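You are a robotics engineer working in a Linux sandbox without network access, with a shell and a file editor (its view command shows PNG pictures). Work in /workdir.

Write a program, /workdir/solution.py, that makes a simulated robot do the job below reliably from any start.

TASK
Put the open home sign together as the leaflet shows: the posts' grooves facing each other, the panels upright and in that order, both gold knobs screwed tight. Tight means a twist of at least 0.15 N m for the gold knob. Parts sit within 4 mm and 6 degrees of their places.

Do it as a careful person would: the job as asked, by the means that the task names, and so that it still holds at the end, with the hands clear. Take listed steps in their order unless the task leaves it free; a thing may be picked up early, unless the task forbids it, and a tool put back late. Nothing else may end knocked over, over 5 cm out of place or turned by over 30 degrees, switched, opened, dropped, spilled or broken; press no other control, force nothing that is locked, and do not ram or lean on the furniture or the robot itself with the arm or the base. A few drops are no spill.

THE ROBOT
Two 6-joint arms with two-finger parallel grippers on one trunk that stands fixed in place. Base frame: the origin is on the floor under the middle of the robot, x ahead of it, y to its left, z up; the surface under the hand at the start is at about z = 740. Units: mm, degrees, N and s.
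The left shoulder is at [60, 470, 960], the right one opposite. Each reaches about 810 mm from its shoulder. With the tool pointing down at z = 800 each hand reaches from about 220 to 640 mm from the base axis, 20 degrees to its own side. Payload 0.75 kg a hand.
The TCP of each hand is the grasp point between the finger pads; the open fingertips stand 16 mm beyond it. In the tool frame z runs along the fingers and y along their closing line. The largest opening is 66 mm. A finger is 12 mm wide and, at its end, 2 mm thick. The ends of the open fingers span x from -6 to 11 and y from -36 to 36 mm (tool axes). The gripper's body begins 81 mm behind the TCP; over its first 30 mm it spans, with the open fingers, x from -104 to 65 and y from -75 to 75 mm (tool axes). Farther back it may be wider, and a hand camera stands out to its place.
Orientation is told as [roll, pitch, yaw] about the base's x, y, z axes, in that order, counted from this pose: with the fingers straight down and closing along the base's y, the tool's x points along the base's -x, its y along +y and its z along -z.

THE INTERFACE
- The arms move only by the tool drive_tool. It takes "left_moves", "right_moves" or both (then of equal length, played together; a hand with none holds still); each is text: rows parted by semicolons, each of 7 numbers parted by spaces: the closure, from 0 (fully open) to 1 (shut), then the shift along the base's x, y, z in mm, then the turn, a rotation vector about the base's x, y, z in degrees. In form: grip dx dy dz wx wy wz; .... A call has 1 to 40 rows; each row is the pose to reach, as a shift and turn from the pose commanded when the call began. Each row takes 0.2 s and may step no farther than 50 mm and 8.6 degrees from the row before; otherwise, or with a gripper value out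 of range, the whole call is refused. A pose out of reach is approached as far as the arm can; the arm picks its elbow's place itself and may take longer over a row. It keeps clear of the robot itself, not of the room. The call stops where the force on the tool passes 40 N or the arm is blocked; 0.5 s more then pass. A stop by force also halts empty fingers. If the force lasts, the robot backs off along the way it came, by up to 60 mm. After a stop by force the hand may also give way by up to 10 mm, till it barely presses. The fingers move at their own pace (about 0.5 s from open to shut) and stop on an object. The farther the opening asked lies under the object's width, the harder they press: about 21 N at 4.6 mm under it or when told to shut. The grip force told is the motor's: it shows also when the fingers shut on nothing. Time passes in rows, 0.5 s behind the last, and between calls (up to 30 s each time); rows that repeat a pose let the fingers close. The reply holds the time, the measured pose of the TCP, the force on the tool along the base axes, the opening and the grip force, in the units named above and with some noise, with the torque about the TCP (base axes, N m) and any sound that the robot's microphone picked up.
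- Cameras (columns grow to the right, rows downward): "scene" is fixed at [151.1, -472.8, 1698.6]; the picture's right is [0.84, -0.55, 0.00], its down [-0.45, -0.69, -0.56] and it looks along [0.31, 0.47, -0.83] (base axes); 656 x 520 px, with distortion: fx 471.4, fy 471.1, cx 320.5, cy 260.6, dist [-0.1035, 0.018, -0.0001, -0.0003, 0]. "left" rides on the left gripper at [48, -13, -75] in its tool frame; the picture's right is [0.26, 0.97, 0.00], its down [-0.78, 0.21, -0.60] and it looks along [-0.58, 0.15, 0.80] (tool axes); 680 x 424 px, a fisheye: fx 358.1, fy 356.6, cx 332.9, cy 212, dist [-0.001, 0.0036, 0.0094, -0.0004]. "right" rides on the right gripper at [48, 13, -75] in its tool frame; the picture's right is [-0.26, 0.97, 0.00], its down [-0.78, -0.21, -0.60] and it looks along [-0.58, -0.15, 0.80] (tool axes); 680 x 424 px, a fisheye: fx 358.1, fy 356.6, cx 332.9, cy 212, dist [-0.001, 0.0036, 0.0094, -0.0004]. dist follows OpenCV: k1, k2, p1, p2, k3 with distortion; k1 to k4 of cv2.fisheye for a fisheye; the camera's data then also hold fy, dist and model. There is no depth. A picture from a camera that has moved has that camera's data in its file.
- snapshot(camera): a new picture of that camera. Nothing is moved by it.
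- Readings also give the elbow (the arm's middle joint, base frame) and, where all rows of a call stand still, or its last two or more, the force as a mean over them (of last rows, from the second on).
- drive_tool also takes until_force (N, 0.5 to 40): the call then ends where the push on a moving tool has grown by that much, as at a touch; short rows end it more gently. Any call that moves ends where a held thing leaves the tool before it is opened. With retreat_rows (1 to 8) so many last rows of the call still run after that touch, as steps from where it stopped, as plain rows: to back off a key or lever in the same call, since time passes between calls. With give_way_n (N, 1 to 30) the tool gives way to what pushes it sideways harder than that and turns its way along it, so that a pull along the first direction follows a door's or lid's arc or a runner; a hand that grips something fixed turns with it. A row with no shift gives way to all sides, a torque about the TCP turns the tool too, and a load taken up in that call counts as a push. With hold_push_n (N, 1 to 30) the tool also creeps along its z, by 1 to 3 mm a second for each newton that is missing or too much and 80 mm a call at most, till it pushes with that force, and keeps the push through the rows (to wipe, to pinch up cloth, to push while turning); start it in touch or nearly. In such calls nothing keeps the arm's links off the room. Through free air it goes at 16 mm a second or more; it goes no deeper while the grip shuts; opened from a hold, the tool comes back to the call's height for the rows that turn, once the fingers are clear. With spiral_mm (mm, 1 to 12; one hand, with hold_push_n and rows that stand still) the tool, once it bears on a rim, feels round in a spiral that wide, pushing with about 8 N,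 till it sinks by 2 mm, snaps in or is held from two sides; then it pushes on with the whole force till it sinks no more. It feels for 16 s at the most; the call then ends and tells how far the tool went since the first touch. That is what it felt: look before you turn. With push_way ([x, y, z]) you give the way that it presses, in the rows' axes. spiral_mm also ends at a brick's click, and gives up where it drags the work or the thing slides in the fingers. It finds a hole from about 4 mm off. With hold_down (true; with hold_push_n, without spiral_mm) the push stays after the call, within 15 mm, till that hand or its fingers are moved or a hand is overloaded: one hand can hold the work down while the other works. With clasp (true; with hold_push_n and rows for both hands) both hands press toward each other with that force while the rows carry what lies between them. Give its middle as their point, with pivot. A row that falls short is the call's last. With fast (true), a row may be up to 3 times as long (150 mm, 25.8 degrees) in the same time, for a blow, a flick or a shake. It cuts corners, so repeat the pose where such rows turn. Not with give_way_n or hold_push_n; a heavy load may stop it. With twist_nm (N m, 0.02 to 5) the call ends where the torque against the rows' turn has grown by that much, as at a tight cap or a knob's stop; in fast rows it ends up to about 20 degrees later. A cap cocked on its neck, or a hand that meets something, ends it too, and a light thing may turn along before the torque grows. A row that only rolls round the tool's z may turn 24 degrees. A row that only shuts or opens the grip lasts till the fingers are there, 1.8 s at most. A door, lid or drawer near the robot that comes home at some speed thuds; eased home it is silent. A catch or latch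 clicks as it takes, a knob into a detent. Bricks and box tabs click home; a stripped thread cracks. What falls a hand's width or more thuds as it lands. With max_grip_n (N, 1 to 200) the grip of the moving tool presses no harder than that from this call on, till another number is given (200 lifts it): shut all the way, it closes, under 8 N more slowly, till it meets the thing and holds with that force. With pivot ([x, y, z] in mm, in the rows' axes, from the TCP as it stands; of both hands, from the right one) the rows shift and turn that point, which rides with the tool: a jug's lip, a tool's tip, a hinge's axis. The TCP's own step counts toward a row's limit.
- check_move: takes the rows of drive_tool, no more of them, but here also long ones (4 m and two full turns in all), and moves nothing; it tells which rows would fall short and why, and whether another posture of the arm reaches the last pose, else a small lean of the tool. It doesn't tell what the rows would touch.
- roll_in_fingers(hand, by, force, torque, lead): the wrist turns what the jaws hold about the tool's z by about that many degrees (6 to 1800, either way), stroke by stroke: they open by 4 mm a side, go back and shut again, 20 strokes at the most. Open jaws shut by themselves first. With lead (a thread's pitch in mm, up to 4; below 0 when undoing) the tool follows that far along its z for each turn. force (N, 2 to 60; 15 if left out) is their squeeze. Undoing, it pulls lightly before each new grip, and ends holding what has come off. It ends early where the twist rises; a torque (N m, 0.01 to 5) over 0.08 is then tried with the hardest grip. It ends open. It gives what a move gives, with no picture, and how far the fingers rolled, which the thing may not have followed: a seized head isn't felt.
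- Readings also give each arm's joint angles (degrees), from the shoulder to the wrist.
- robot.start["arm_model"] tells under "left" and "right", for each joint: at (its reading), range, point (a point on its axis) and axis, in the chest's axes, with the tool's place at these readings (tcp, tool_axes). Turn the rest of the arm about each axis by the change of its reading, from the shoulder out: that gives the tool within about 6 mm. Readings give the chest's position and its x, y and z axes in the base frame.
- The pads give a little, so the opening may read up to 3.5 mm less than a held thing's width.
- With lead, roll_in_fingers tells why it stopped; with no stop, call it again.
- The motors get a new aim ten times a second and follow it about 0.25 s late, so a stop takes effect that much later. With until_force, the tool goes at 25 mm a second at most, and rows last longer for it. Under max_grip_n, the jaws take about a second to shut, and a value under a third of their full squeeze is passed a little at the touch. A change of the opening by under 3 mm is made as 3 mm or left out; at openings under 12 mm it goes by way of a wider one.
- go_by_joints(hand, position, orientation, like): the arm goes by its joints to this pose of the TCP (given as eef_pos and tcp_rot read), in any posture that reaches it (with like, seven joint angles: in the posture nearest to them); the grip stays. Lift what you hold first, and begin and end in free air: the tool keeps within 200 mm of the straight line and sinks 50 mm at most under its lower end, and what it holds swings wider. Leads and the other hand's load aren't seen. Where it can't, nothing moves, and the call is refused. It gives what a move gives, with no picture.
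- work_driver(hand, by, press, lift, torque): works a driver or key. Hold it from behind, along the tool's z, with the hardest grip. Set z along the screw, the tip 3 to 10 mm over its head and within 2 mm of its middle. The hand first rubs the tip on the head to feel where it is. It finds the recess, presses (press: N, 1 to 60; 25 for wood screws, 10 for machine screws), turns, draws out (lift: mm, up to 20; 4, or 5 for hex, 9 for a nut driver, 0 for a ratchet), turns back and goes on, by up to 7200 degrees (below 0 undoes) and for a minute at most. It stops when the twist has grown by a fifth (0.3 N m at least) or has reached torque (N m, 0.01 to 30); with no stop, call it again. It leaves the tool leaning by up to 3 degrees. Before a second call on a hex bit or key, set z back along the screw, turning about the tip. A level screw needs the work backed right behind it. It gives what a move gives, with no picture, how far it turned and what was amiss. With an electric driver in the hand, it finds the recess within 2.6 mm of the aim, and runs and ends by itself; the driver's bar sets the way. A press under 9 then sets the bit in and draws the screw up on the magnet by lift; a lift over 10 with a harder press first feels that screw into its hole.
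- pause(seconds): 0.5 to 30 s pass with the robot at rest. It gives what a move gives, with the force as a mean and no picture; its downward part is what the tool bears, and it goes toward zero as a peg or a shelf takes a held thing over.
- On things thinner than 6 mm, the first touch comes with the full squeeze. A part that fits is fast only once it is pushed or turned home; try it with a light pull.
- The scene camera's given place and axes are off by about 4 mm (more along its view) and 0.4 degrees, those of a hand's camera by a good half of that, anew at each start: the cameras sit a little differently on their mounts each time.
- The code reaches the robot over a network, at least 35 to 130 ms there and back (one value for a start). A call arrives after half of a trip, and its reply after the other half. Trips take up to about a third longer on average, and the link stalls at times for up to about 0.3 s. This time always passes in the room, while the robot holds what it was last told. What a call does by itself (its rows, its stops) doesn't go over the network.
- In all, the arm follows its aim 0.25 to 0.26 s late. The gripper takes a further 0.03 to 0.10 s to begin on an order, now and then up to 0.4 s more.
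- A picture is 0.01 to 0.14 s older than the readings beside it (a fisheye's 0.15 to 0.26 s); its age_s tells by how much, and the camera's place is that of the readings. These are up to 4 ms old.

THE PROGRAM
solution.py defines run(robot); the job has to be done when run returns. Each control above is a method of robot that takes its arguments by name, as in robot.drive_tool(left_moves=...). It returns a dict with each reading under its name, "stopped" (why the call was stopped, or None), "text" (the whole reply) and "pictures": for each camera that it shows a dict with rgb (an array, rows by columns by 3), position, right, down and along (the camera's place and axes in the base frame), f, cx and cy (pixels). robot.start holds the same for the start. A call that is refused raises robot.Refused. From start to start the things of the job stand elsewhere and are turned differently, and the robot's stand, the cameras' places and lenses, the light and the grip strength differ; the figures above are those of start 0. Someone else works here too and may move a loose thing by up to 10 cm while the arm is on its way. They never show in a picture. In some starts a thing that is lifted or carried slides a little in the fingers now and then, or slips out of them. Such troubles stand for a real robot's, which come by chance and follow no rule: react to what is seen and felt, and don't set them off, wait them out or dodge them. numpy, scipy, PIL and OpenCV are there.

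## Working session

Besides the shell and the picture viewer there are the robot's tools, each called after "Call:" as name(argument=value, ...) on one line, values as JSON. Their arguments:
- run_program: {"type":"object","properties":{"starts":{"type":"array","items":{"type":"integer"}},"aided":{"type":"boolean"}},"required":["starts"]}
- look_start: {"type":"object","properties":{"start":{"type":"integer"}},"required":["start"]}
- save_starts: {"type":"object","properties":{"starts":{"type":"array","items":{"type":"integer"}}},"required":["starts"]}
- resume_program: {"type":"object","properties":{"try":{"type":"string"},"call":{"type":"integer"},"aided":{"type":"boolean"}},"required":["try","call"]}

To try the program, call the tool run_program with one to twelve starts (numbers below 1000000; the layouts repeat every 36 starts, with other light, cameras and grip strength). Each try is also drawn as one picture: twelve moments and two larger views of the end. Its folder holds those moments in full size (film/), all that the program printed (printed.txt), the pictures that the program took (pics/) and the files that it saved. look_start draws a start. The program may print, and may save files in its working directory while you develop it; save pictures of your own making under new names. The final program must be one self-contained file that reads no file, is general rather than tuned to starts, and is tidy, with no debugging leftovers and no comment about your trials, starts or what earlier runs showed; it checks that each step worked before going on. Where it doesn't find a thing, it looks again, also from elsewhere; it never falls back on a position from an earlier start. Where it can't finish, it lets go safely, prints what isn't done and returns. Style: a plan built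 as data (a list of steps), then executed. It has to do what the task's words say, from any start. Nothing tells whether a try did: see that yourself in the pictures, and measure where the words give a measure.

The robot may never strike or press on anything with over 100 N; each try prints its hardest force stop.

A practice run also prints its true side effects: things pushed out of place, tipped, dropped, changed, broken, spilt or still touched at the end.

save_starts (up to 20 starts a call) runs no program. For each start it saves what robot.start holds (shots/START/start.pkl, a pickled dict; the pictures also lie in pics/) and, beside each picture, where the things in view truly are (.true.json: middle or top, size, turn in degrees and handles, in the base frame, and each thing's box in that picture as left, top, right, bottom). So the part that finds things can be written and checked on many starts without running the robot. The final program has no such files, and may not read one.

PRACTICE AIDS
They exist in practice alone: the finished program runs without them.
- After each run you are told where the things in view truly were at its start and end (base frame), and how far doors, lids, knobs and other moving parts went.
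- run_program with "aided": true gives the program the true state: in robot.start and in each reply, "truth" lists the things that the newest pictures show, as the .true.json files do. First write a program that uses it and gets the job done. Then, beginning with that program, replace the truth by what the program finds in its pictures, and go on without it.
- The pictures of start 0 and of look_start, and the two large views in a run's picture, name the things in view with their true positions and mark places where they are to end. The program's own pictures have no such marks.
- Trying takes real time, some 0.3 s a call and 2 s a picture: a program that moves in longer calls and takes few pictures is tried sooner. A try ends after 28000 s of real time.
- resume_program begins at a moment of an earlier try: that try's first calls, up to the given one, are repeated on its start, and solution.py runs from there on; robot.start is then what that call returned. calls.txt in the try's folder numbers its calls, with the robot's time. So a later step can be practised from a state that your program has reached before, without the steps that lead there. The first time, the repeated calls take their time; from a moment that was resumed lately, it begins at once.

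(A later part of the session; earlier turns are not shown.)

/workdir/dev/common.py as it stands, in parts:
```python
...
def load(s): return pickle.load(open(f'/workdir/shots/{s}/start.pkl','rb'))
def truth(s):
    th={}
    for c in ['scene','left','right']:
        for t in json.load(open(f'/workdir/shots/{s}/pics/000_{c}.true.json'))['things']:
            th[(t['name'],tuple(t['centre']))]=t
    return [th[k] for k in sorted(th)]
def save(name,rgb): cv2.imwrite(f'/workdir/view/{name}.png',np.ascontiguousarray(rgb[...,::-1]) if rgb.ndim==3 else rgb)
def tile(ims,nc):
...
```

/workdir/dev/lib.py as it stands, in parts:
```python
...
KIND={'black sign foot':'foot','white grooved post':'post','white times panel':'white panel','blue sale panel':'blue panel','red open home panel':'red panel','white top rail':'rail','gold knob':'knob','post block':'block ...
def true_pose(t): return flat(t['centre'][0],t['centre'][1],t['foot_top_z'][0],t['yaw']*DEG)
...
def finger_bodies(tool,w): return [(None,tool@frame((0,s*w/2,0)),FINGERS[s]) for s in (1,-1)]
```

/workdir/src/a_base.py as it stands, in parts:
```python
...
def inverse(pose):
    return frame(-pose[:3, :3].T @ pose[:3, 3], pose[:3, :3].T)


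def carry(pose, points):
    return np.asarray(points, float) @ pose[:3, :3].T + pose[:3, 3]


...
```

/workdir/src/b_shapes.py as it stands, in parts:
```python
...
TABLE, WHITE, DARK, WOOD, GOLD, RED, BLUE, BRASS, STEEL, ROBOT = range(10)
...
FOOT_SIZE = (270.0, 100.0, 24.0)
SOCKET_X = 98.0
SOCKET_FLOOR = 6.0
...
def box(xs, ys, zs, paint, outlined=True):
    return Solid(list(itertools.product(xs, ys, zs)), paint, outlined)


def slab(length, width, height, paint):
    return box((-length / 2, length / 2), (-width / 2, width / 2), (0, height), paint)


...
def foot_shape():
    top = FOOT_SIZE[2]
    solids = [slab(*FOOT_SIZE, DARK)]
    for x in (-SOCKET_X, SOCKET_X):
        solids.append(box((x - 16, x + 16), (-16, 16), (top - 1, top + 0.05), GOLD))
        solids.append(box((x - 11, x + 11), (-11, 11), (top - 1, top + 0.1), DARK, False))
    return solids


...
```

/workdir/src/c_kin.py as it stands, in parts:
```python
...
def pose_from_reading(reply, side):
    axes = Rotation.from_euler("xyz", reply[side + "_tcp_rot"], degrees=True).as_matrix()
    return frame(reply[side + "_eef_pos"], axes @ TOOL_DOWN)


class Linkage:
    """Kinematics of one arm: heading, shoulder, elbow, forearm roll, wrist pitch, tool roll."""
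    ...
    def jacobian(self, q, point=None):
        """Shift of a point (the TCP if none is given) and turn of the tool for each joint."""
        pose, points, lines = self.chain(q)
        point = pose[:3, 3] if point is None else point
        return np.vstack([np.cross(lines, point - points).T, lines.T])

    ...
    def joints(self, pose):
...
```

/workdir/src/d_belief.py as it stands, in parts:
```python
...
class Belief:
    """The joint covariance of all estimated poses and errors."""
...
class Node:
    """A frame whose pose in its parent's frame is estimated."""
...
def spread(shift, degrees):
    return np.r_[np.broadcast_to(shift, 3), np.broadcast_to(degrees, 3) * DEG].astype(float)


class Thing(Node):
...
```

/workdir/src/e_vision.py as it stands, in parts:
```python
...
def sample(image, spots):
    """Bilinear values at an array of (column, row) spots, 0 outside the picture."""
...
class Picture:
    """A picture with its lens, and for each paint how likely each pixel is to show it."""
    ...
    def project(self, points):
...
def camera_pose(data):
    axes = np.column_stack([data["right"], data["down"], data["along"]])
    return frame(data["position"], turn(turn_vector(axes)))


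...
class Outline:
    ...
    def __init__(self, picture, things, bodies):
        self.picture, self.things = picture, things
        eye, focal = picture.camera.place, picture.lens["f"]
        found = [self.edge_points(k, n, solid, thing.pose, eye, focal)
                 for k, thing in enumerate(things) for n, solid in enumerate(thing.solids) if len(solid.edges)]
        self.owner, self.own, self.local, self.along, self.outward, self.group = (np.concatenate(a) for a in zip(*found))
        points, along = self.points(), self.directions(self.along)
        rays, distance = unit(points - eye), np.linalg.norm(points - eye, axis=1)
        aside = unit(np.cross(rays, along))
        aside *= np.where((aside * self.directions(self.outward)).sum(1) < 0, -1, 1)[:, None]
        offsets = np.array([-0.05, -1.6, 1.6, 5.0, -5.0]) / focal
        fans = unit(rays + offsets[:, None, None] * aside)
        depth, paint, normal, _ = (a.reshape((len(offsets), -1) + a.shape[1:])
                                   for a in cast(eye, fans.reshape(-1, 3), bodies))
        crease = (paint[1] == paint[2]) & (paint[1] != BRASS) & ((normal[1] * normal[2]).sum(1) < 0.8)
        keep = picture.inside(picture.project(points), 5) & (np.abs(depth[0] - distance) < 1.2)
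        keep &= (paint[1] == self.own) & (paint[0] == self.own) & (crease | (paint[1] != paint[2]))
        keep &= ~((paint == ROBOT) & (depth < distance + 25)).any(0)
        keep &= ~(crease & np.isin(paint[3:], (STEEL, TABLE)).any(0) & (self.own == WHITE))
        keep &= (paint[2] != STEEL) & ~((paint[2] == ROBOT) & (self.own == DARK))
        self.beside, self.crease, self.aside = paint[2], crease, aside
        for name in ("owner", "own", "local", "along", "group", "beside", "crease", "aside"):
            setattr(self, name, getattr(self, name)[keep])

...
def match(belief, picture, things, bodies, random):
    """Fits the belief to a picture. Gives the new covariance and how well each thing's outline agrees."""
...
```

```bash
cd /workdir; cat dev/common.py dev/lib.py dev/t1.py dev/exp2.py dev/geo.py; cat solution.py | tail -80
```

```text
import pickle, json, numpy as np, cv2
def load(s): return pickle.load(open(f'/workdir/shots/{s}/start.pkl','rb'))
def truth(s):
    th={}
    for c in ['scene','left','right']:
        for t in json.load(open(f'/workdir/shots/{s}/pics/000_{c}.true.json'))['things']:
            th[(t['name'],tuple(t['centre']))]=t
    return [th[k] for k in sorted(th)]
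def save(name,rgb): cv2.imwrite(f'/workdir/view/{name}.png',np.ascontiguousarray(rgb[...,::-1]) if rgb.ndim==3 else rgb)
def tile(ims,nc):
    h=max(i.shape[0] for i in ims); w=max(i.shape[1] for i in ims)
    nr=(len(ims)+nc-1)//nc
    out=np.zeros((h*nr,w*nc,3),np.uint8)
    for k,i in enumerate(ims):
        if i.ndim==2: i=np.dstack([i]*3)
        out[k//nc*h:k//nc*h+i.shape[0],k%nc*w:k%nc*w+i.shape[1]]=i
    return out
import glob as _g
for _f in sorted(_g.glob('/workdir/src/[a-y]_*.py')): exec(compile(open(_f).read(),_f,'exec'))
import pickle, json, time
from common import load, truth, save, tile
KIND={'black sign foot':'foot','white grooved post':'post','white times panel':'white panel','blue sale panel':'blue panel','red open home panel':'red panel','white top rail':'rail','gold knob':'knob','post block':'block','panel stand':'stand'}
def true_pose(t): return flat(t['centre'][0],t['centre'][1],t['foot_top_z'][0],t['yaw']*DEG)
def overlay(pic,z=2,outline=None):
    o=outline or pic.outline
    im=cv2.resize((255*(pic.lens['rgb']/255.)**.8).astype(np.uint8),None,fx=z,fy=z,interpolation=cv2.INTER_CUBIC)
    sp=pic.project(o.points())
    miss=getattr(o,'miss',np.zeros(len(sp))); cl=getattr(o,'clarity',np.ones(len(sp)))
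    for s,m,c,cr in zip(sp,miss,cl,o.crease):
        col=(255,0,255) if c<.25 else (255,0,0) if abs(m)>1.2 else (0,120,255) if cr else (0,255,0)
        cv2.circle(im,(int(((s[0]+.5)*z-.5)*16),int(((s[1]+.5)*z-.5)*16)),16,col,-1,cv2.LINE_AA,4)
    return im
def finger_bodies(tool,w): return [(None,tool@frame((0,s*w/2,0)),FINGERS[s]) for s in (1,-1)]
from lib import *
import sys
s=int(sys.argv[1])
L=pickle.load(open(f'../runs/008_start{s}/log.pkl','rb')); st=L[0][2]
rnd=np.random.default_rng(0); ims=[]; out=[]
lk={sd:Linkage(st,sd) for sd in SIDES}; print([(l.bend/DEG,l.upper,l.fore,l.hand) for l in lk.values()])
for i,(n,k,o) in enumerate(L):
    if n!='snapshot' or k['camera']=='scene': continue
    sd=k['camera']; d=o['pictures'][sd]; rd=L[i-1][2]
    B=Belief(); T=pose_from_reading(rd,sd)
    tool=Node(B,None,T,spread(8,3)); cam=Node(B,tool,inverse(T)@camera_pose(d),spread(0.01,0.01))
    things=[]
    for t in truth(s):
        if t['name'] not in KIND: continue
        th=Thing(B,t['name'],KIND[t['name']]); th.put(None,true_pose(t),spread((.4,.4,.1),(.1,.1,.4))); things.append(th)
    t0=time.time(); pic=Picture(d,cam)
    bodies=lambda:[(t,t.pose,t.solids) for t in things]+finger_bodies(tool.pose,66)
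    cov,res=match(B,pic,things,bodies,rnd)
    g=gap(T,tool.pose)
    print(i,sd,g[:3].round(1),(g[3:]/DEG).round(1),' '.join('%s %d %.2f'%(t.kind[:5],m.points,m.share) for t,m in res.items() if m.points),'%.1fs'%(time.time()-t0))
    ims.append(overlay(pic,1)); out.append((i,sd,T,tool.pose))
pickle.dump(out,open(f'fit{s}.pkl','wb'))
save('a0',tile(ims[::3],3))
import numpy as np
from scipy.spatial.transform import Rotation as Rot
def Rz(a): c,s=np.cos(a),np.sin(a); return np.array([[c,-s,0],[s,c,0],[0,0,1.]])
def Ry(a): c,s=np.cos(a),np.sin(a); return np.array([[c,0,s],[0,1.,0],[-s,0,c]])
UP=np.hypot(60,300); BEND=np.arctan2(60,300); FORE=300.; HAND=199.7
def shoulder(side): return np.array([60.,470 if side=='left' else -470,960])
def fk(side,q):
    A=Rz(q[0]); e=shoulder(side)+A@Ry(q[1])@[60,0,300]; B=A@Ry(q[1]+q[2]); w=e+B[:,2]*FORE
    R=B@Rz(q[3])@Ry(q[4])@Rz(q[5]); return w+R[:,2]*HAND,R
def ik(side,p,R):
    w=p-R[:,2]*HAND-shoulder(side); d=np.linalg.norm(w)
    if d>UP+FORE-0.01: return None
    a=np.arctan2(w[1],w[0]); el=np.arccos((d*d-UP*UP-FORE*FORE)/(2*UP*FORE))
    up=np.arctan2(np.hypot(w[0],w[1]),w[2])-np.arctan2(FORE*np.sin(el),UP+FORE*np.cos(el))
    q1=up-BEND; q2=el+BEND
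    M=(Rz(a)@Ry(q1+q2)).T@R
    return np.array([a,q1,q2,np.arctan2(M[1,2],M[0,2]),np.arccos(M[2,2]),np.arctan2(M[2,1],-M[2,0])])
import numpy as np, time, pickle
from scipy.spatial.transform import Rotation as Rot
R0=np.diag([-1.,1,-1])
def rot(rpy): return Rot.from_euler('xyz',rpy,degrees=True).as_matrix()@R0
def rv(R): return Rot.from_matrix(R).as_rotvec(degrees=True)
def ax(v,a): return Rot.from_rotvec(np.array(v,float)*a,degrees=True).as_matrix()
def ori(head,tilt,roll=0): return ax([0,0,1],head)@ax([0,1,0],-tilt)@ax([0,0,1],roll)@R0
LOG=[]
class Arm:
    def __init__(s,robot,side):
        s.r=robot; s.side=side; s.take(robot.start); s.cp=s.p.copy(); s.cR=s.R.copy(); s.g=0
    def take(s,o):
        s.p=np.array(o[s.side+'_eef_pos']); s.R=rot(o[s.side+'_tcp_rot']); s.o=o
    def rows(s,rows,quiet=False,**kw):
        txt=';'.join(' '.join('%.3f'%v for v in r) for r in rows)
        o=s.r.drive_tool(**{s.side+'_moves':txt},**kw); s.take(o)
        s.cp=s.cp+np.array(rows[-1][1:4]); s.cR=Rot.from_rotvec(rows[-1][4:],degrees=True).as_matrix()@s.cR
        ex=[l for l in o['text'].split('\n') if not l.startswith(('left_','right_','chest','time_s')) and 'joints allow' not in l]
        if o['stopped'] or any('reach' in l for l in ex): s.cp=s.p.copy(); s.cR=s.R.copy()
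        if not quiet: print(s.side,o['time_s'],s.p,'err',np.round(s.p-s.cp,1),np.round(rv(s.R@s.cR.T),1),'F',o[s.side+'_contact_force'],'T',o[s.side+'_torque'],'w',o[s.side+'_gripper_width'],o[s.side+'_grasp_force'],o['stopped'],ex)
        return o
    def go(s,p,R=None,g=None,step=35,hold=2,**kw):
        if g is not None: s.g=g
        if R is None: R=s.cR
        d=np.array(p)-s.cp; w=rv(R@s.cR.T)
        n=int(max(1,np.ceil(np.linalg.norm(d)/step),np.ceil(np.linalg.norm(w)/8)))
        return s.rows([[s.g,*(d*k/n),*(w*k/n)] for k in list(range(1,n+1))+[n]*hold],**kw)
    def snap(s,cam=None):
        o=s.r.snapshot(camera=cam or s.side); LOG.append({'read':{k:v for k,v in s.o.items() if k not in('pictures','truth')},'pic':o['pictures'],'truth':o.get('truth')})
        pickle.dump(LOG,open('log.pkl','wb')); return o
    def look(s,target,dist,head,tilt,roll=0,aim=(0,0)):
        R=ori(head,tilt,roll); sg=1 if s.side=='right' else -1
        cam=np.array([48,13*sg,-75.]); al=np.array([-0.45,-0.12*sg,0.885])
        s.go(np.array(target)-R@(cam+dist*al),R); return s.snap()
class Rec:
    def __init__(s,r): s.r=r; s.start=r.start; s.log=[('start',{},r.start)]; s.Refused=r.Refused
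    def __getattr__(s,n):
        def f(**kw):
            o=getattr(s.r,n)(**kw); s.log.append((n,kw,o)); return o
        return f
def jgo(A,p,R):
    q0=ik(A.side,A.cp,A.cR); q1=ik(A.side,np.array(p,float),R)
    n=int(max(2,np.abs(np.degrees(q1-q0)).sum()/7))
    Q=[q0+(q1-q0)*k/n for k in range(1,n+1)]
    while Q:
        part,Q=Q[:18],Q[18:]; rows=[]
        for q in part+([part[-1]]*2 if not Q else []):
            pp,RR=fk(A.side,q); rows.append([A.g,*(pp-A.cp),*rv(RR@A.cR.T)])
        A.rows(rows,quiet=True)
import numpy as np, cv2, json
def loadpic(path):
    c=json.load(open(path+'.json')); c={k:(np.array(v) if isinstance(v,list) else v) for k,v in c.items()}
    c['rgb']=cv2.imread(path+'.png')[...,::-1].copy(); return c
def project(c,P):
    P=np.asarray(P,float); M=np.array([c['right'],c['down'],c['along']])
    q=(P-c['position'])@M.T; d=c['dist']
    if c['model']=='fisheye':
        r=np.hypot(q[...,0],q[...,1])+1e-9; t=np.arctan2(r,q[...,2]); t2=t*t
        s=t*(1+t2*(d[0]+t2*(d[1]+t2*(d[2]+t2*d[3]))))/r
        x,y=q[...,0]*s,q[...,1]*s
    else:
        a,b=q[...,0]/q[...,2],q[...,1]/q[...,2]; r2=a*a+b*b
        s=1+r2*(d[0]+r2*(d[1]+r2*d[4]))
        x=a*s+2*d[2]*a*b+d[3]*(r2+2*a*a); y=b*s+d[2]*(r2+2*b*b)+2*d[3]*a*b
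    return np.stack([c['f']*x+c['cx'],c['fy']*y+c['cy']],-1)
def rectify(c,o,u,v,nu,nv,step):
    a,b=np.meshgrid((np.arange(nu)-nu/2)*step,(np.arange(nv)-nv/2)*step)
    P=np.array(o)+a[...,None]*np.array(u)+b[...,None]*np.array(v)
    px=project(c,P).astype(np.float32)
    return cv2.remap(c['rgb'],px[...,0],px[...,1],cv2.INTER_CUBIC)
import numpy as np
from scipy.spatial.transform import Rotation as Rot
def Rz(a): c,s=np.cos(a),np.sin(a); return np.array([[c,-s,0],[s,c,0],[0,0,1.]])
def Ry(a): c,s=np.cos(a),np.sin(a); return np.array([[c,0,s],[0,1.,0],[-s,0,c]])
UP=np.hypot(60,300); BEND=np.arctan2(60,300); FORE=300.; HAND=199.7
def shoulder(side): return np.array([60.,470 if side=='left' else -470,960])
def fk(side,q):
    A=Rz(q[0]); e=shoulder(side)+A@Ry(q[1])@[60,0,300]; B=A@Ry(q[1]+q[2]); w=e+B[:,2]*FORE
    R=B@Rz(q[3])@Ry(q[4])@Rz(q[5]); return w+R[:,2]*HAND,R
def ik(side,p,R):
    w=p-R[:,2]*HAND-shoulder(side); d=np.linalg.norm(w)
    if d>UP+FORE-0.01: return None
    a=np.arctan2(w[1],w[0]); el=np.arccos((d*d-UP*UP-FORE*FORE)/(2*UP*FORE))
    up=np.arctan2(np.hypot(w[0],w[1]),w[2])-np.arctan2(FORE*np.sin(el),UP+FORE*np.cos(el))
    q1=up-BEND; q2=el+BEND
    M=(Rz(a)@Ry(q1+q2)).T@R
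    return np.array([a,q1,q2,np.arctan2(M[1,2],M[0,2]),np.arccos(M[2,2]),np.arctan2(M[2,1],-M[2,0])])
import numpy as np, time, pickle
from scipy.spatial.transform import Rotation as Rot
R0=np.diag([-1.,1,-1])
def rot(rpy): return Rot.from_euler('xyz',rpy,degrees=True).as_matrix()@R0
def rv(R): return Rot.from_matrix(R).as_rotvec(degrees=True)
def ax(v,a): return Rot.from_rotvec(np.array(v,float)*a,degrees=True).as_matrix()
def ori(head,tilt,roll=0): return ax([0,0,1],head)@ax([0,1,0],-tilt)@ax([0,0,1],roll)@R0
LOG=[]
class Arm:
    def __init__(s,robot,side):
        s.r=robot; s.side=side; s.take(robot.start); s.cp=s.p.copy(); s.cR=s.R.copy(); s.g=0
    def take(s,o):
        s.p=np.array(o[s.side+'_eef_pos']); s.R=rot(o[s.side+'_tcp_rot']); s.o=o
    def rows(s,rows,quiet=False,**kw):
        txt=';'.join(' '.join('%.3f'%v for v in r) for r in rows)
        o=s.r.drive_tool(**{s.side+'_moves':txt},**kw); s.take(o)
        s.cp=s.cp+np.array(rows[-1][1:4]); s.cR=Rot.from_rotvec(rows[-1][4:],degrees=True).as_matrix()@s.cR
        ex=[l for l in o['text'].split('\n') if not l.startswith(('left_','right_','chest','time_s')) and 'joints allow' not in l]
        if o['stopped'] or any('reach' in l for l in ex): s.cp=s.p.copy(); s.cR=s.R.copy()
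        if not quiet: print(s.side,o['time_s'],s.p,'err',np.round(s.p-s.cp,1),np.round(rv(s.R@s.cR.T),1),'F',o[s.side+'_contact_force'],'T',o[s.side+'_torque'],'w',o[s.side+'_gripper_width'],o[s.side+'_grasp_force'],o['stopped'],ex)
        return o
    def go(s,p,R=None,g=None,step=35,hold=2,**kw):
        if g is not None: s.g=g
        if R is None: R=s.cR
        d=np.array(p)-s.cp; w=rv(R@s.cR.T)
        n=int(max(1,np.ceil(np.linalg.norm(d)/step),np.ceil(np.linalg.norm(w)/8)))
        return s.rows([[s.g,*(d*k/n),*(w*k/n)] for k in list(range(1,n+1))+[n]*hold],**kw)
    def snap(s,cam=None):
        o=s.r.snapshot(camera=cam or s.side); LOG.append({'read':{k:v for k,v in s.o.items() if k not in('pictures','truth')},'pic':o['pictures'],'truth':o.get('truth')})
        pickle.dump(LOG,open('log.pkl','wb')); return o
    def look(s,target,dist,head,tilt,roll=0,aim=(0,0)):
        R=ori(head,tilt,roll); sg=1 if s.side=='right' else -1
        cam=np.array([48,13*sg,-75.]); al=np.array([-0.45,-0.12*sg,0.885])
        s.go(np.array(target)-R@(cam+dist*al),R); return s.snap()
class Rec:
    def __init__(s,r): s.r=r; s.start=r.start; s.log=[('start',{},r.start)]; s.Refused=r.Refused
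    def __getattr__(s,n):
        def f(**kw):
            o=getattr(s.r,n)(**kw); s.log.append((n,kw,o)); return o
        return f
def jgo(A,p,R):
    q0=ik(A.side,A.cp,A.cR); q1=ik(A.side,np.array(p,float),R)
    n=int(max(2,np.abs(np.degrees(q1-q0)).sum()/7))
    Q=[q0+(q1-q0)*k/n for k in range(1,n+1)]
    while Q:
        part,Q=Q[:18],Q[18:]; rows=[]
        for q in part+([part[-1]]*2 if not Q else []):
            pp,RR=fk(A.side,q); rows.append([A.g,*(pp-A.cp),*rv(RR@A.cR.T)])
        A.rows(rows,quiet=True)
def run(robot):
    robot=Rec(robot)
    L=Arm(robot,'left'); R=Arm(robot,'right')
    jgo(R,[420,-480,1000],ori(0,0)); jgo(R,[420,-480,800],ori(0,-25))
    for g in [0,.2,.4,.55,.7,.85,.925,1]:
        R.go(R.cp,g=g,hold=4); robot.snapshot(camera='right')
    R.g=0
    jgo(R,[420,-480,1000],ori(0,0))
    jgo(L,[330,250,1080],ori(-90,55))
    for yaw,g in [(0,0),(90,0),(0,1),(90,1)]:
        R.g=g; jgo(R,[300,-60,980],ori(yaw,0)); R.go(R.cp,hold=3); robot.snapshot(camera='left')
    pickle.dump(robot.log,open('log.pkl','wb'))
```

View /workdir/start0/pics/000_scene.png

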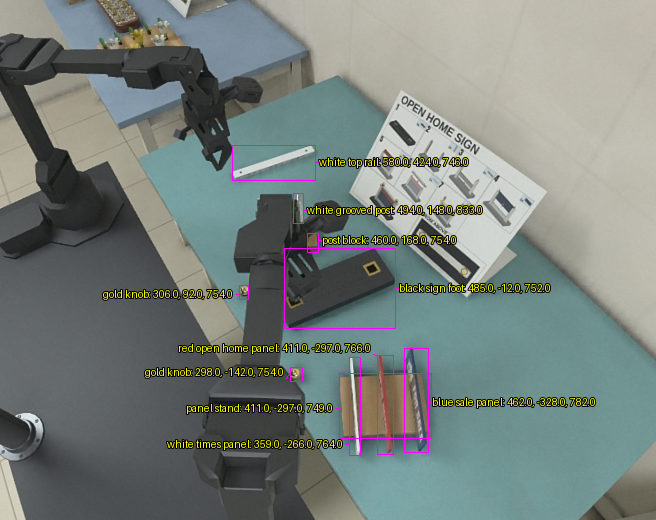

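```bash
cd /workdir; cat shots/0/pics/000_scene.true.json | head -c 6000; ls runs/*/ | head -80
```

```text
{"time_s": 0.0, "things": [{"name": "black sign foot", "centre": [485.0, -12.0, 752.0], "size": [270.0, 100.0, 24.0], "yaw": 172.0, "tilt": 0, "foot_top_z": [740.0, 764.0], "box": [284, 248, 395, 328]}, {"name": "white grooved post", "centre": [425.0, 188.0, 833.0], "size": [20.0, 20.0, 175.0], "yaw": -120.0, "tilt": 0, "foot_top_z": [746.0, 921.0]}, {"name": "white grooved post", "centre": [494.0, 148.0, 833.0], "size": [20.0, 20.0, 175.0], "yaw": -120.0, "tilt": 0, "foot_top_z": [746.0, 921.0], "box": [293, 193, 303, 223]}, {"name": "white times panel", "centre": [359.0, -266.0, 764.0], "size": [189.0, 5.0, 32.0], "yaw": -121.0, "tilt": 0, "foot_top_z": [748.0, 780.0], "box": [349, 357, 360, 455]}, {"name": "blue sale panel", "centre": [462.0, -328.0, 782.0], "size": [189.0, 5.0, 68.0], "yaw": -121.0, "tilt": 0, "foot_top_z": [748.0, 816.0], "box": [404, 348, 428, 452]}, {"name": "red open home panel", "centre": [411.0, -297.0, 766.0], "size": [189.0, 5.0, 36.0], "yaw": -121.0, "tilt": 0, "foot_top_z": [748.0, 784.0], "box": [377, 355, 393, 454]}, {"name": "white top rail", "centre": [580.0, 424.0, 746.0], "size": [244.0, 26.0, 12.0], "yaw": 172.0, "tilt": 0, "foot_top_z": [740.0, 752.0], "box": [232, 145, 315, 180]}, {"name": "gold knob", "centre": [298.0, -142.0, 754.0], "size": [25.0, 25.0, 29.0], "yaw": -85.0, "tilt": 0, "foot_top_z": [740.0, 769.0], "box": [290, 367, 302, 381]}, {"name": "gold knob", "centre": [306.0, 92.0, 754.0], "size": [25.0, 25.0, 29.0], "yaw": 31.0, "tilt": 0, "foot_top_z": [740.0, 769.0], "box": [239, 285, 248, 299]}, {"name": "post block", "centre": [460.0, 168.0, 754.0], "size": [70.0, 160.0, 28.0], "yaw": -120.0, "tilt": 0, "foot_top_z":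 [740.0, 768.0], "box": [307, 233, 318, 252]}, {"name": "panel stand", "centre": [411.0, -297.0, 749.0], "size": [120.0, 170.0, 19.0], "yaw": -121.0, "tilt": 0, "foot_top_z": [740.0, 759.0], "box": [339, 373, 431, 438]}]}runs/002_start1/:
pics

runs/004_start4/:
calls.txt
film
film.png
pics
printed.txt
solution.py

runs/005_start31/:
calls.txt
film
film.png
log.pkl
pics
printed.txt
solution.py

runs/006_start24/:
calls.txt
film
film.png
log.pkl
pics
printed.txt
solution.py

runs/007_start24/:
calls.txt
film
film.png
log.pkl
pics
printed.txt
solution.py

runs/008_start24/:
calls.txt
film
film.png
log.pkl
pics
printed.txt
solution.py

runs/008_start33/:
calls.txt
film
film.png
log.pkl
pics
printed.txt
solution.py

runs/008_start7/:
calls.txt
film
film.png
log.pkl
pics
printed.txt
solution.py

runs/009_start11/:
calls.txt
film
film.png
log.pkl
pics
printed.txt
solution.py
```

```bash
cd /workdir/dev; cat > t2.py <<'E'
from lib import *
import sys
# rectify foot top / rail top / post side with fitted camera
s=int(sys.argv[1])
L=pickle.load(open(f'../runs/008_start{s}/log.pkl','rb')); st=L[0][2]
rnd=np.random.default_rng(0); ims=[]
SHAPES['foot']=[slab(*FOOT_SIZE,DARK)]
for i,(n,k,o) in enumerate(L):
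    if n!='snapshot' or k['camera']=='scene': continue
    sd=k['camera']; d=o['pictures'][sd]; rd=L[i-1][2]
    B=Belief(); T=pose_from_reading(rd,sd)
    tool=Node(B,None,T,spread(8,3)); cam=Node(B,tool,inverse(T)@camera_pose(d),spread(0.01,0.01))
    things=[]
    for t in truth(s):
        if t['name'] not in KIND: continue
        th=Thing(B,t['name'],KIND[t['name']]); th.put(None,true_pose(t),spread((.4,.4,.1),(.1,.1,.4))); things.append(th)
    pic=Picture(d,cam)
    bodies=lambda:[(t,t.pose,t.solids) for t in things]+finger_bodies(tool.pose,66)
    cov,res=match(B,pic,things,bodies,rnd)
    f=[t for t in things if t.kind=='foot'][0]
    if res[f].points<100: continue
    X,Y=np.meshgrid(np.arange(-145,145,.25),np.arange(-58,58,.25))
    P=carry(f.pose,np.dstack([X,Y,X*0+24]))
    im=sample(d['rgb'].astype(np.float32),pic.project(P)); im=(255*(im/255)**.7).astype(np.uint8)
    for x in (-135,135,-96,96): cv2.line(im,(int((x+145)*4),0),(int((x+145)*4),463),(255,0,0),1)
    for y in (-50,50,0): cv2.line(im,(0,int((y+58)*4)),(1160,int((y+58)*4)),(255,0,0),1)
    print(i,carry(inverse(f.pose),cam.place).round(),res[f])
    ims.append(im)
pickle.dump(ims,open('/tmp/ims.pkl','wb'))
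E
python t2.py 7
```

```text
8 [104. -30. 349.] Match(points=147, share=1.0)
10 [128. -98. 310.] Match(points=175, share=0.6342857142857142)
12 [  57. -183.  306.] Match(points=145, share=0.4896551724137931)
15 [142.  62. 318.] Match(points=144, share=0.9930555555555556)
17 [167. 152. 314.] Match(points=142, share=0.5352112676056338)
21 [ -40. -172.  341.] Match(points=122, share=0.5)
23 [  63. -122.  360.] Match(points=165, share=0.6242424242424243)
25 [148.  59. 325.] Match(points=185, share=0.9837837837837838)
27 [ 83. 153. 334.] Match(points=136, share=0.6323529411764706)
30 [374.  12. 333.] Match(points=103, share=0.9902912621359223)
32 [376.  25. 351.] Match(points=101, share=0.9207920792079208)
38 [307.  83. 362.] Match(points=120, share=0.7333333333333333)
56 [-263. -197.  410.] Match(points=111, share=0.4954954954954955)
61 [-268. -185.  356.] Match(points=111, share=0.4864864864864865)
75 [-217. -103.  315.] Match(points=148, share=0.9594594594594594)
78 [  -5. -225.  327.] Match(points=126, share=0.5317460317460317)
80 [-140. -113.  313.] Match(points=168, share=0.6190476190476191)
82 [-204.  -66.  326.] Match(points=172, share=0.6686046511627907)
84 [-111. -190.  303.] Match(points=154, share=0.5584415584415584)
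```

```bash
cd /workdir/dev; python -c "
import pickle
from common import *
ims=pickle.load(open('/tmp/ims.pkl','rb'))
save('a0',tile([ims[0],ims[3],ims[12]],1))"
```

```text
(no output)
```

View /workdir/view/a0.png

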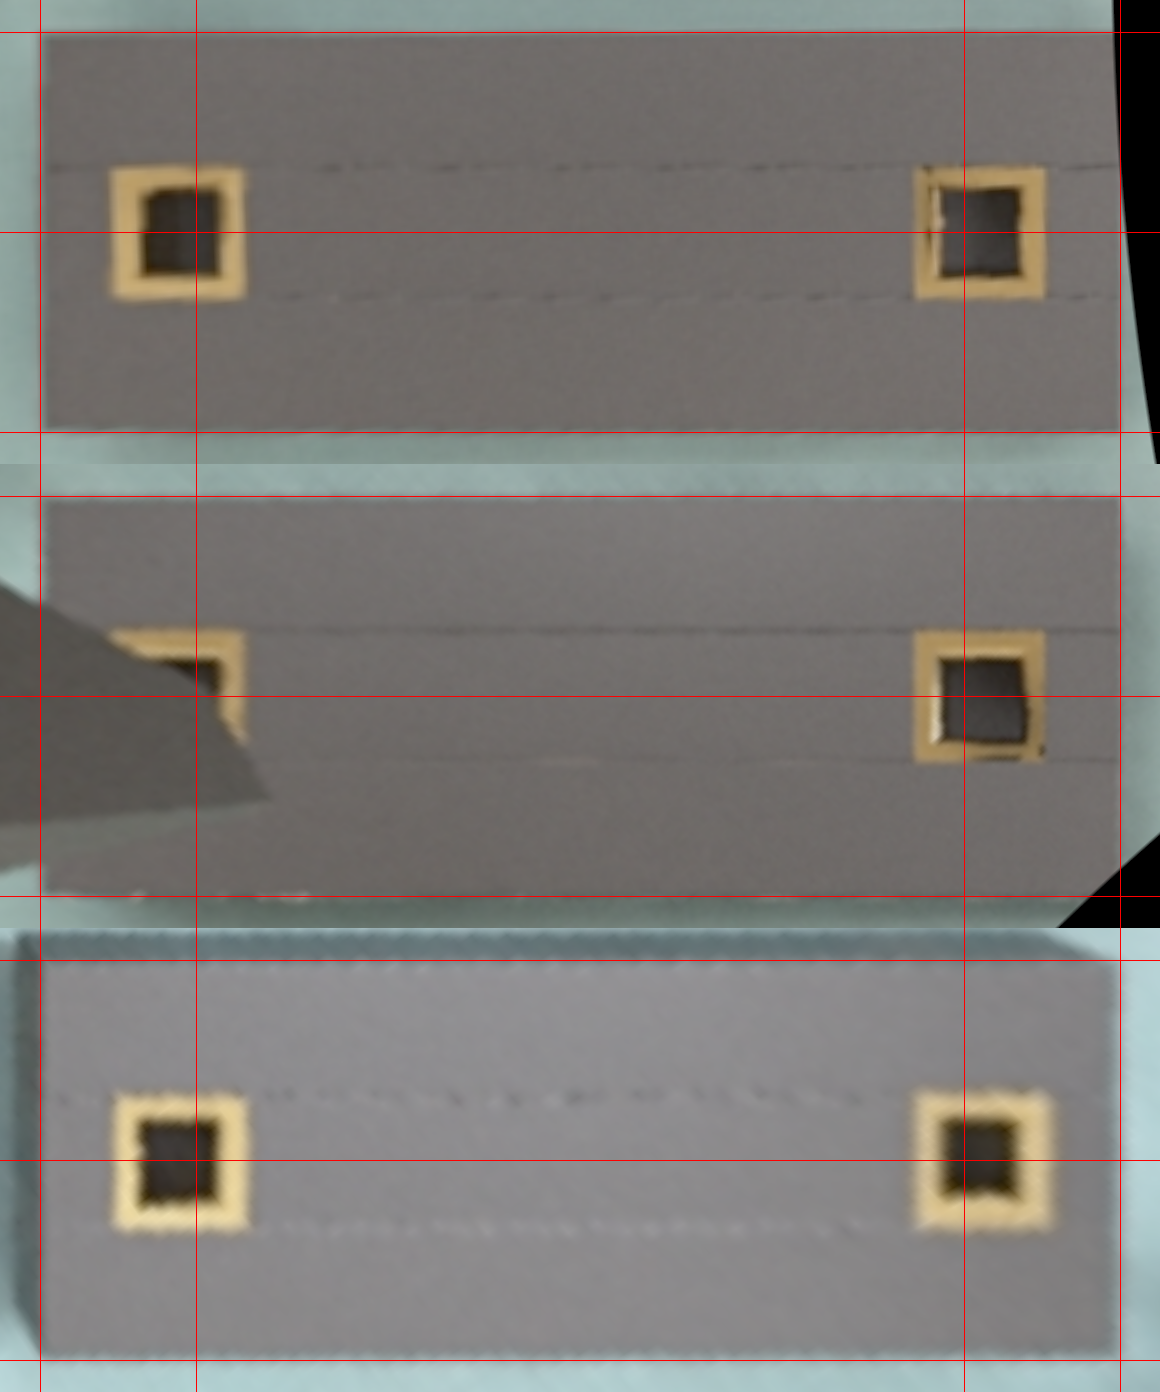

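```bash
cd /workdir; python - <<'E'
import re
p='src/b_shapes.py'; s=open(p).read()
s=s.replace('SOCKET_X = 98.0','SOCKET_X = 100.0').replace('box((x - 16, x + 16), (-16, 16)','box((x - 16.4, x + 16.4), (-16.4, 16.4)')
open(p,'w').write(s)
p='src/e_vision.py'; s=open(p).read()
s=s.replace("        self.beside, self.crease, self.aside = paint[2], crease, aside\n","        keep &= ~((self.own == DARK) & (self.local[:, 2] < 0.5))\n        self.beside, self.crease, self.aside = paint[2], crease, aside\n")
open(p,'w').write(s)
E
cd dev; cat > t2.py <<'E'
from lib import *
import sys
rnd=np.random.default_rng(0); out=[]
def fitpic(s,d,rd,sd,tr=None):
    B=Belief(); T=pose_from_reading(rd,sd)
    tool=Node(B,None,T,spread(8,3)); cam=Node(B,tool,inverse(T)@camera_pose(d),spread(0.01,0.01))
    things=[]
    for t in tr or truth(s):
        if t['name'] not in KIND: continue
        th=Thing(B,t['name'],KIND[t['name']]); th.put(None,true_pose(t),spread((.4,.4,.1),(.1,.1,.4))); things.append(th)
    pic=Picture(d,cam)
    bodies=lambda:[(t,t.pose,t.solids) for t in things]+finger_bodies(tool.pose,rd[sd+'_gripper_width'])
    cov,res=match(B,pic,things,bodies,rnd); B.cov=cov
    return pic,things,res,tool,T
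if __name__=='__main__':
  for s in (7,24,33):
    L=pickle.load(open(f'../runs/008_start{s}/log.pkl','rb')); st=L[0][2]
    for i,(n,k,o) in enumerate(L):
        if n!='snapshot' or k['camera']=='scene': continue
        sd=k['camera']; d=o['pictures'][sd]; rd=L[i-1][2]
        pic,things,res,tool,T=fitpic(s,d,rd,sd)
        out.append(dict(s=s,i=i,sd=sd,d=d,rd=rd,cam=pic.camera.pose,tool=tool.pose,T=T,cov=tool.belief.cov[:6,:6],things=[(t.kind,t.pose,res[t].points,res[t].share) for t in things]))
  pickle.dump(out,open('fits.pkl','wb'))
E
time python t2.py; python - <<'E'
import pickle,numpy as np
F=pickle.load(open('/workdir/dev/fits.pkl','rb'))
for k in ['rail','post','knob','foot']:
    c=[(round(np.linalg.norm(p[:3,3]+[0,0,100*(k=='post')]-f['cam'][:3,3])),j,n,round(sh,2)) for j,f in enumerate(F) for kk,p,n,sh in f['things'] if kk==k and n>10]
    print(k,sorted(c)[:8], np.mean([x[3] for x in c]).round(2))
E
```

```text
rail [(330, 92, 17, 1.0), (345, 67, 140, 0.99), (351, 56, 52, 1.0), (372, 33, 121, 0.67), (373, 86, 103, 1.0), (376, 66, 105, 0.97), (377, 65, 135, 0.99), (381, 101, 136, 0.97)] 0.96
post [(184, 63, 14, 1.0), (191, 61, 32, 1.0), (196, 61, 44, 0.95), (219, 38, 24, 1.0), (238, 36, 24, 1.0), (239, 29, 41, 0.93), (241, 49, 52, 1.0), (244, 30, 23, 1.0)] 0.96
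knob [(346, 26, 24, 0.88), (346, 74, 55, 0.75), (363, 84, 46, 0.93), (370, 8, 54, 0.83), (371, 83, 17, 0.94), (375, 24, 16, 0.69), (378, 28, 17, 0.88), (381, 75, 37, 0.89)] 0.92
foot [(299, 84, 123, 1.0), (302, 83, 78, 1.0), (330, 93, 119, 1.0), (344, 35, 180, 0.99), (344, 69, 193, 1.0), (345, 76, 151, 0.99), (347, 39, 214, 0.81), (348, 16, 119, 1.0)] 0.95
real	0m28.024s
user	0m53.068s
sys	0m1.786s
```

```bash
cd /workdir/dev; cat > t3.py <<'E'
from lib import *
F=pickle.load(open('fits.pkl','rb'))
def rect(f,pose,o,u,v,ur,vr,res=4):
    B=Belief(); cam=Node(B,None,f['cam'],np.zeros(6)); pic=Picture(f['d'],cam)
    X,Y=np.meshgrid(np.arange(*ur,1/res),np.arange(vr[1],vr[0],-1/res))
    P=carry(pose,np.array(o)+X[...,None]*u+Y[...,None]*v)
    sp=pic.project(P).astype(np.float32)
    im=cv2.remap(f['d']['rgb'],sp[...,0],sp[...,1],cv2.INTER_CUBIC)
    return im
def lines(im,ur,vr,us,vs,res=4):
    for x in us: cv2.line(im,(int((x-ur[0])*res),0),(int((x-ur[0])*res),im.shape[0]),(255,0,0),1)
    for y in vs: cv2.line(im,(0,int((vr[1]-y)*res)),(im.shape[1],int((vr[1]-y)*res)),(255,0,0),1)
    return im
if __name__=='__main__':
    ims=[]
    for j in (67,65,101):
        f=F[j]; p=[t[1] for t in f['things'] if t[0]=='rail'][0]
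        ims.append(lines(rect(f,p,(0,0,12),[1,0,0],[0,1,0],(-135,135),(-20,20)),(-135,135),(-20,20),(-122,122,-100,100),(-13,13)))
    a=tile(ims,1); ims=[]
    c=[(round(np.linalg.norm(p[:3,3]+[0,0,100]-f['cam'][:3,3])),j,m) for j,f in enumerate(F) for m,(kk,p,n,sh) in enumerate(f['things']) if kk=='post' and n>50 and (carry(inverse(p),f['cam'][:3,3])[0]>100)]
    for _,j,m in sorted(c)[:6]:
        f=F[j]; p=f['things'][m][1]; print(carry(inverse(p),f['cam'][:3,3]).round())
        ims.append(lines(rect(f,p,(10,0,0),[0,1,0],[0,0,1],(-22,22),(0,200)),(-22,22),(0,200),(-10,10),(22,158,175)))
    save('a0',tile([a],1)); save('a1',tile(ims,6))
    save('a0',np.vstack([a,np.pad(tile(ims,6),((0,0),(0,a.shape[1]-6*176),(0,0)))]))
E
python t3.py
```

```text
[ 146. -120.  319.]
[ 146. -127.  327.]
[ 161. -179.  296.]
[247. -66. 290.]
[215. -53. 334.]
[ 185. -175.  300.]
```

View /workdir/view/a0.png

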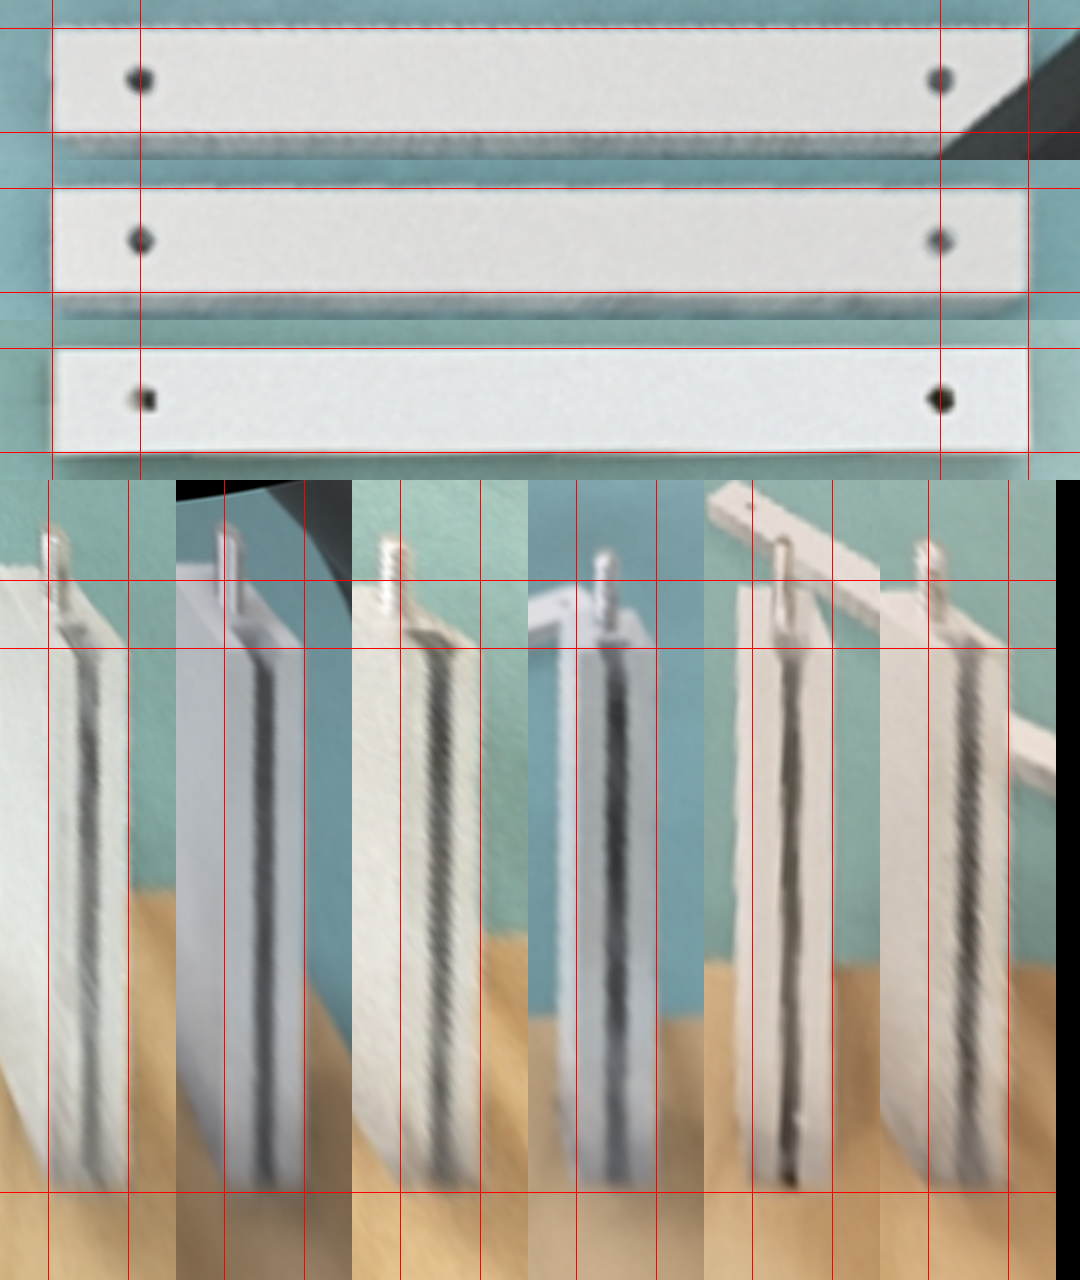

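```bash
cd /workdir/dev; cat > t4.py <<'E'
from lib import *
from scipy.optimize import least_squares
F=pickle.load(open('fits.pkl','rb'))
np.set_printoptions(precision=2,suppress=True,linewidth=200)
for s in (7,24,33):
  L=pickle.load(open(f'../runs/008_start{s}/log.pkl','rb')); st=L[0][2]
  for sd in SIDES:
    lk=Linkage(st,sd); G=[f for f in F if f['s']==s and f['sd']==sd and np.sqrt(np.diag(f['cov'])[:3]).max()<3]
    rows=[];ys=[];Ws=[]
    for f in G:
        q=lk.joints(f['T']); J=lk.jacobian(q); tau=lk.sag(q); g=gap(f['T'],f['tool'])
        R=f['T'][:3,:3]; RR=np.kron(np.eye(2),R)
        C=RR@f['cov']@RR.T+np.diag(spread(.2,.04)**2)
        W=np.linalg.cholesky(np.linalg.inv(C)).T
        mount=RR@np.linalg.inv(np.eye(6)); 
        rows.append(np.hstack([J*DEG,(J*tau*DEG)[:,1:5],RR*spread(1,1)])); ys.append(g); Ws.append(W)
    for name,prior in [('off',np.r_[[3]*6,[1e-3]*4,2,2,2,.4,.4,.4]),('off+sag',np.r_[[3]*6,[2]*4,2,2,2,.4,.4,.4])]:
        A=np.vstack([W@r for W,r in zip(Ws,rows)]+[np.diag(1/prior)]); b=np.concatenate([W@y for W,y in zip(Ws,ys)]+[np.zeros(16)])
        x=np.linalg.lstsq(A,b,rcond=None)[0]; sdv=np.sqrt(np.diag(np.linalg.inv(A.T@A)))
        res=np.array([(y-r@x)/spread(1,1) for y,r in zip(ys,rows)])
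        print(s,sd,len(G),name,'chi2/n %.2f'%np.mean((A@x-b)[:-16]**2),'off',x[:6],'sag',x[6:10],'mount',x[10:],'res',np.sqrt((res**2).mean(0)))
    print('   sd',sdv)
E
python t4.py
```

```text
7 left 17 off chi2/n 3.80 off [ 1.55 -0.04 -0.12 -3.57  1.1  -2.78] sag [0. 0. 0. 0.] mount [-0.13  2.88 -2.79  0.07  0.03 -0.05] res [1.96 1.23 0.76 0.14 0.24 0.09]
7 left 17 off+sag chi2/n 3.76 off [ 1.55 -0.08 -0.24 -3.57  1.22 -2.78] sag [0.   0.01 0.18 0.33] mount [-0.22  2.87 -1.97  0.07  0.02 -0.05] res [1.95 1.2  0.78 0.15 0.25 0.09]
   sd [0.02 0.08 0.53 0.02 0.1  0.4  0.01 0.15 0.22 0.25 0.15 0.15 0.52 0.02 0.03 0.4 ]
7 right 17 off chi2/n 1.33 off [-0.1   0.2  -0.28  0.02  0.73 -1.33] sag [-0. -0. -0.  0.] mount [ 2.39  0.67 -4.16 -0.07 -0.07 -0.02] res [0.77 0.78 1.03 0.14 0.19 0.07]
7 right 17 off+sag chi2/n 1.23 off [-0.1   0.22  1.44  0.02  0.76 -1.33] sag [ 0.   -0.48  0.03  0.52] mount [ 2.47  0.74 -4.23 -0.08 -0.08 -0.02] res [0.74 0.7  0.97 0.13 0.19 0.08]
   sd [0.02 0.08 0.57 0.02 0.08 0.4  0.01 0.16 0.19 0.21 0.14 0.17 0.39 0.03 0.03 0.4 ]
24 left 16 off chi2/n 2.20 off [ 0.59  0.06 -0.52 -1.24  1.45  2.16] sag [-0.  0.  0.  0.] mount [-1.74  0.94  2.81 -0.16  0.1   0.04] res [1.11 0.68 1.09 0.14 0.26 0.08]
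24 left 16 off+sag chi2/n 1.95 off [ 0.59  0.1  -0.87 -1.24  1.58  2.16] sag [-0.01  0.06  0.46  0.41] mount [-1.85  0.95  3.84 -0.15  0.06  0.04] res [1.1  0.68 1.04 0.14 0.26 0.07]
   sd [0.02 0.1  0.59 0.02 0.07 0.4  0.01 0.15 0.14 0.22 0.14 0.14 0.42 0.02 0.03 0.4 ]
24 right 17 off chi2/n 3.02 off [ 1.36  0.36 -0.91 -3.67  0.81  5.52] sag [ 0.  0. -0.  0.] mount [-0.8   1.81  2.34  0.37 -0.01  0.1 ] res [1.81 1.05 1.18 0.24 0.29 0.13]
24 right 17 off+sag chi2/n 2.96 off [ 1.37  0.22 -1.25 -3.68  0.77  5.53] sag [ 0.02  0.11 -0.16  0.06] mount [-0.83  1.8   2.35  0.35  0.    0.1 ] res [1.79 1.07 1.14 0.24 0.29 0.13]
   sd [0.02 0.08 0.54 0.02 0.07 0.4  0.01 0.15 0.18 0.17 0.14 0.16 0.38 0.03 0.03 0.4 ]
33 left 17 off chi2/n 1.98 off [-0.58 -0.08  0.09  1.2  -0.3   1.6 ] sag [-0. -0.  0. -0.] mount [-1.01 -0.1  -3.67 -0.12 -0.06  0.03] res [1.14 0.57 1.2  0.15 0.23 0.08]
33 left 17 off+sag chi2/n 1.88 off [-0.58 -0.04  0.62  1.21 -0.22  1.6 ] sag [-0.   -0.16  0.39  0.08] mount [-1.06 -0.14 -3.27 -0.13 -0.11  0.03] res [1.09 0.55 1.21 0.14 0.23 0.08]
   sd [0.02 0.08 0.71 0.02 0.07 0.4  0.01 0.19 0.14 0.27 0.13 0.15 0.42 0.03 0.03 0.4 ]
33 right 17 off chi2/n 4.45 off [ 0.53  0.54 -0.48 -2.46  1.05 -1.95] sag [-0. -0.  0. -0.] mount [-3.47  1.13 -4.89 -0.08  0.11 -0.03] res [2.03 1.24 1.24 0.16 0.31 0.14]
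33 right 17 off+sag chi2/n 3.66 off [ 0.5   1.27 -1.69 -2.43  1.16 -2.  ] sag [-0.07  0.25 -0.02 -0.45] mount [-3.08  1.27 -5.68 -0.07  0.07 -0.04] res [1.89 1.28 1.05 0.17 0.33 0.13]
   sd [0.02 0.09 0.48 0.02 0.06 0.4  0.01 0.13 0.16 0.18 0.16 0.18 0.35 0.03 0.03 0.4 ]
```

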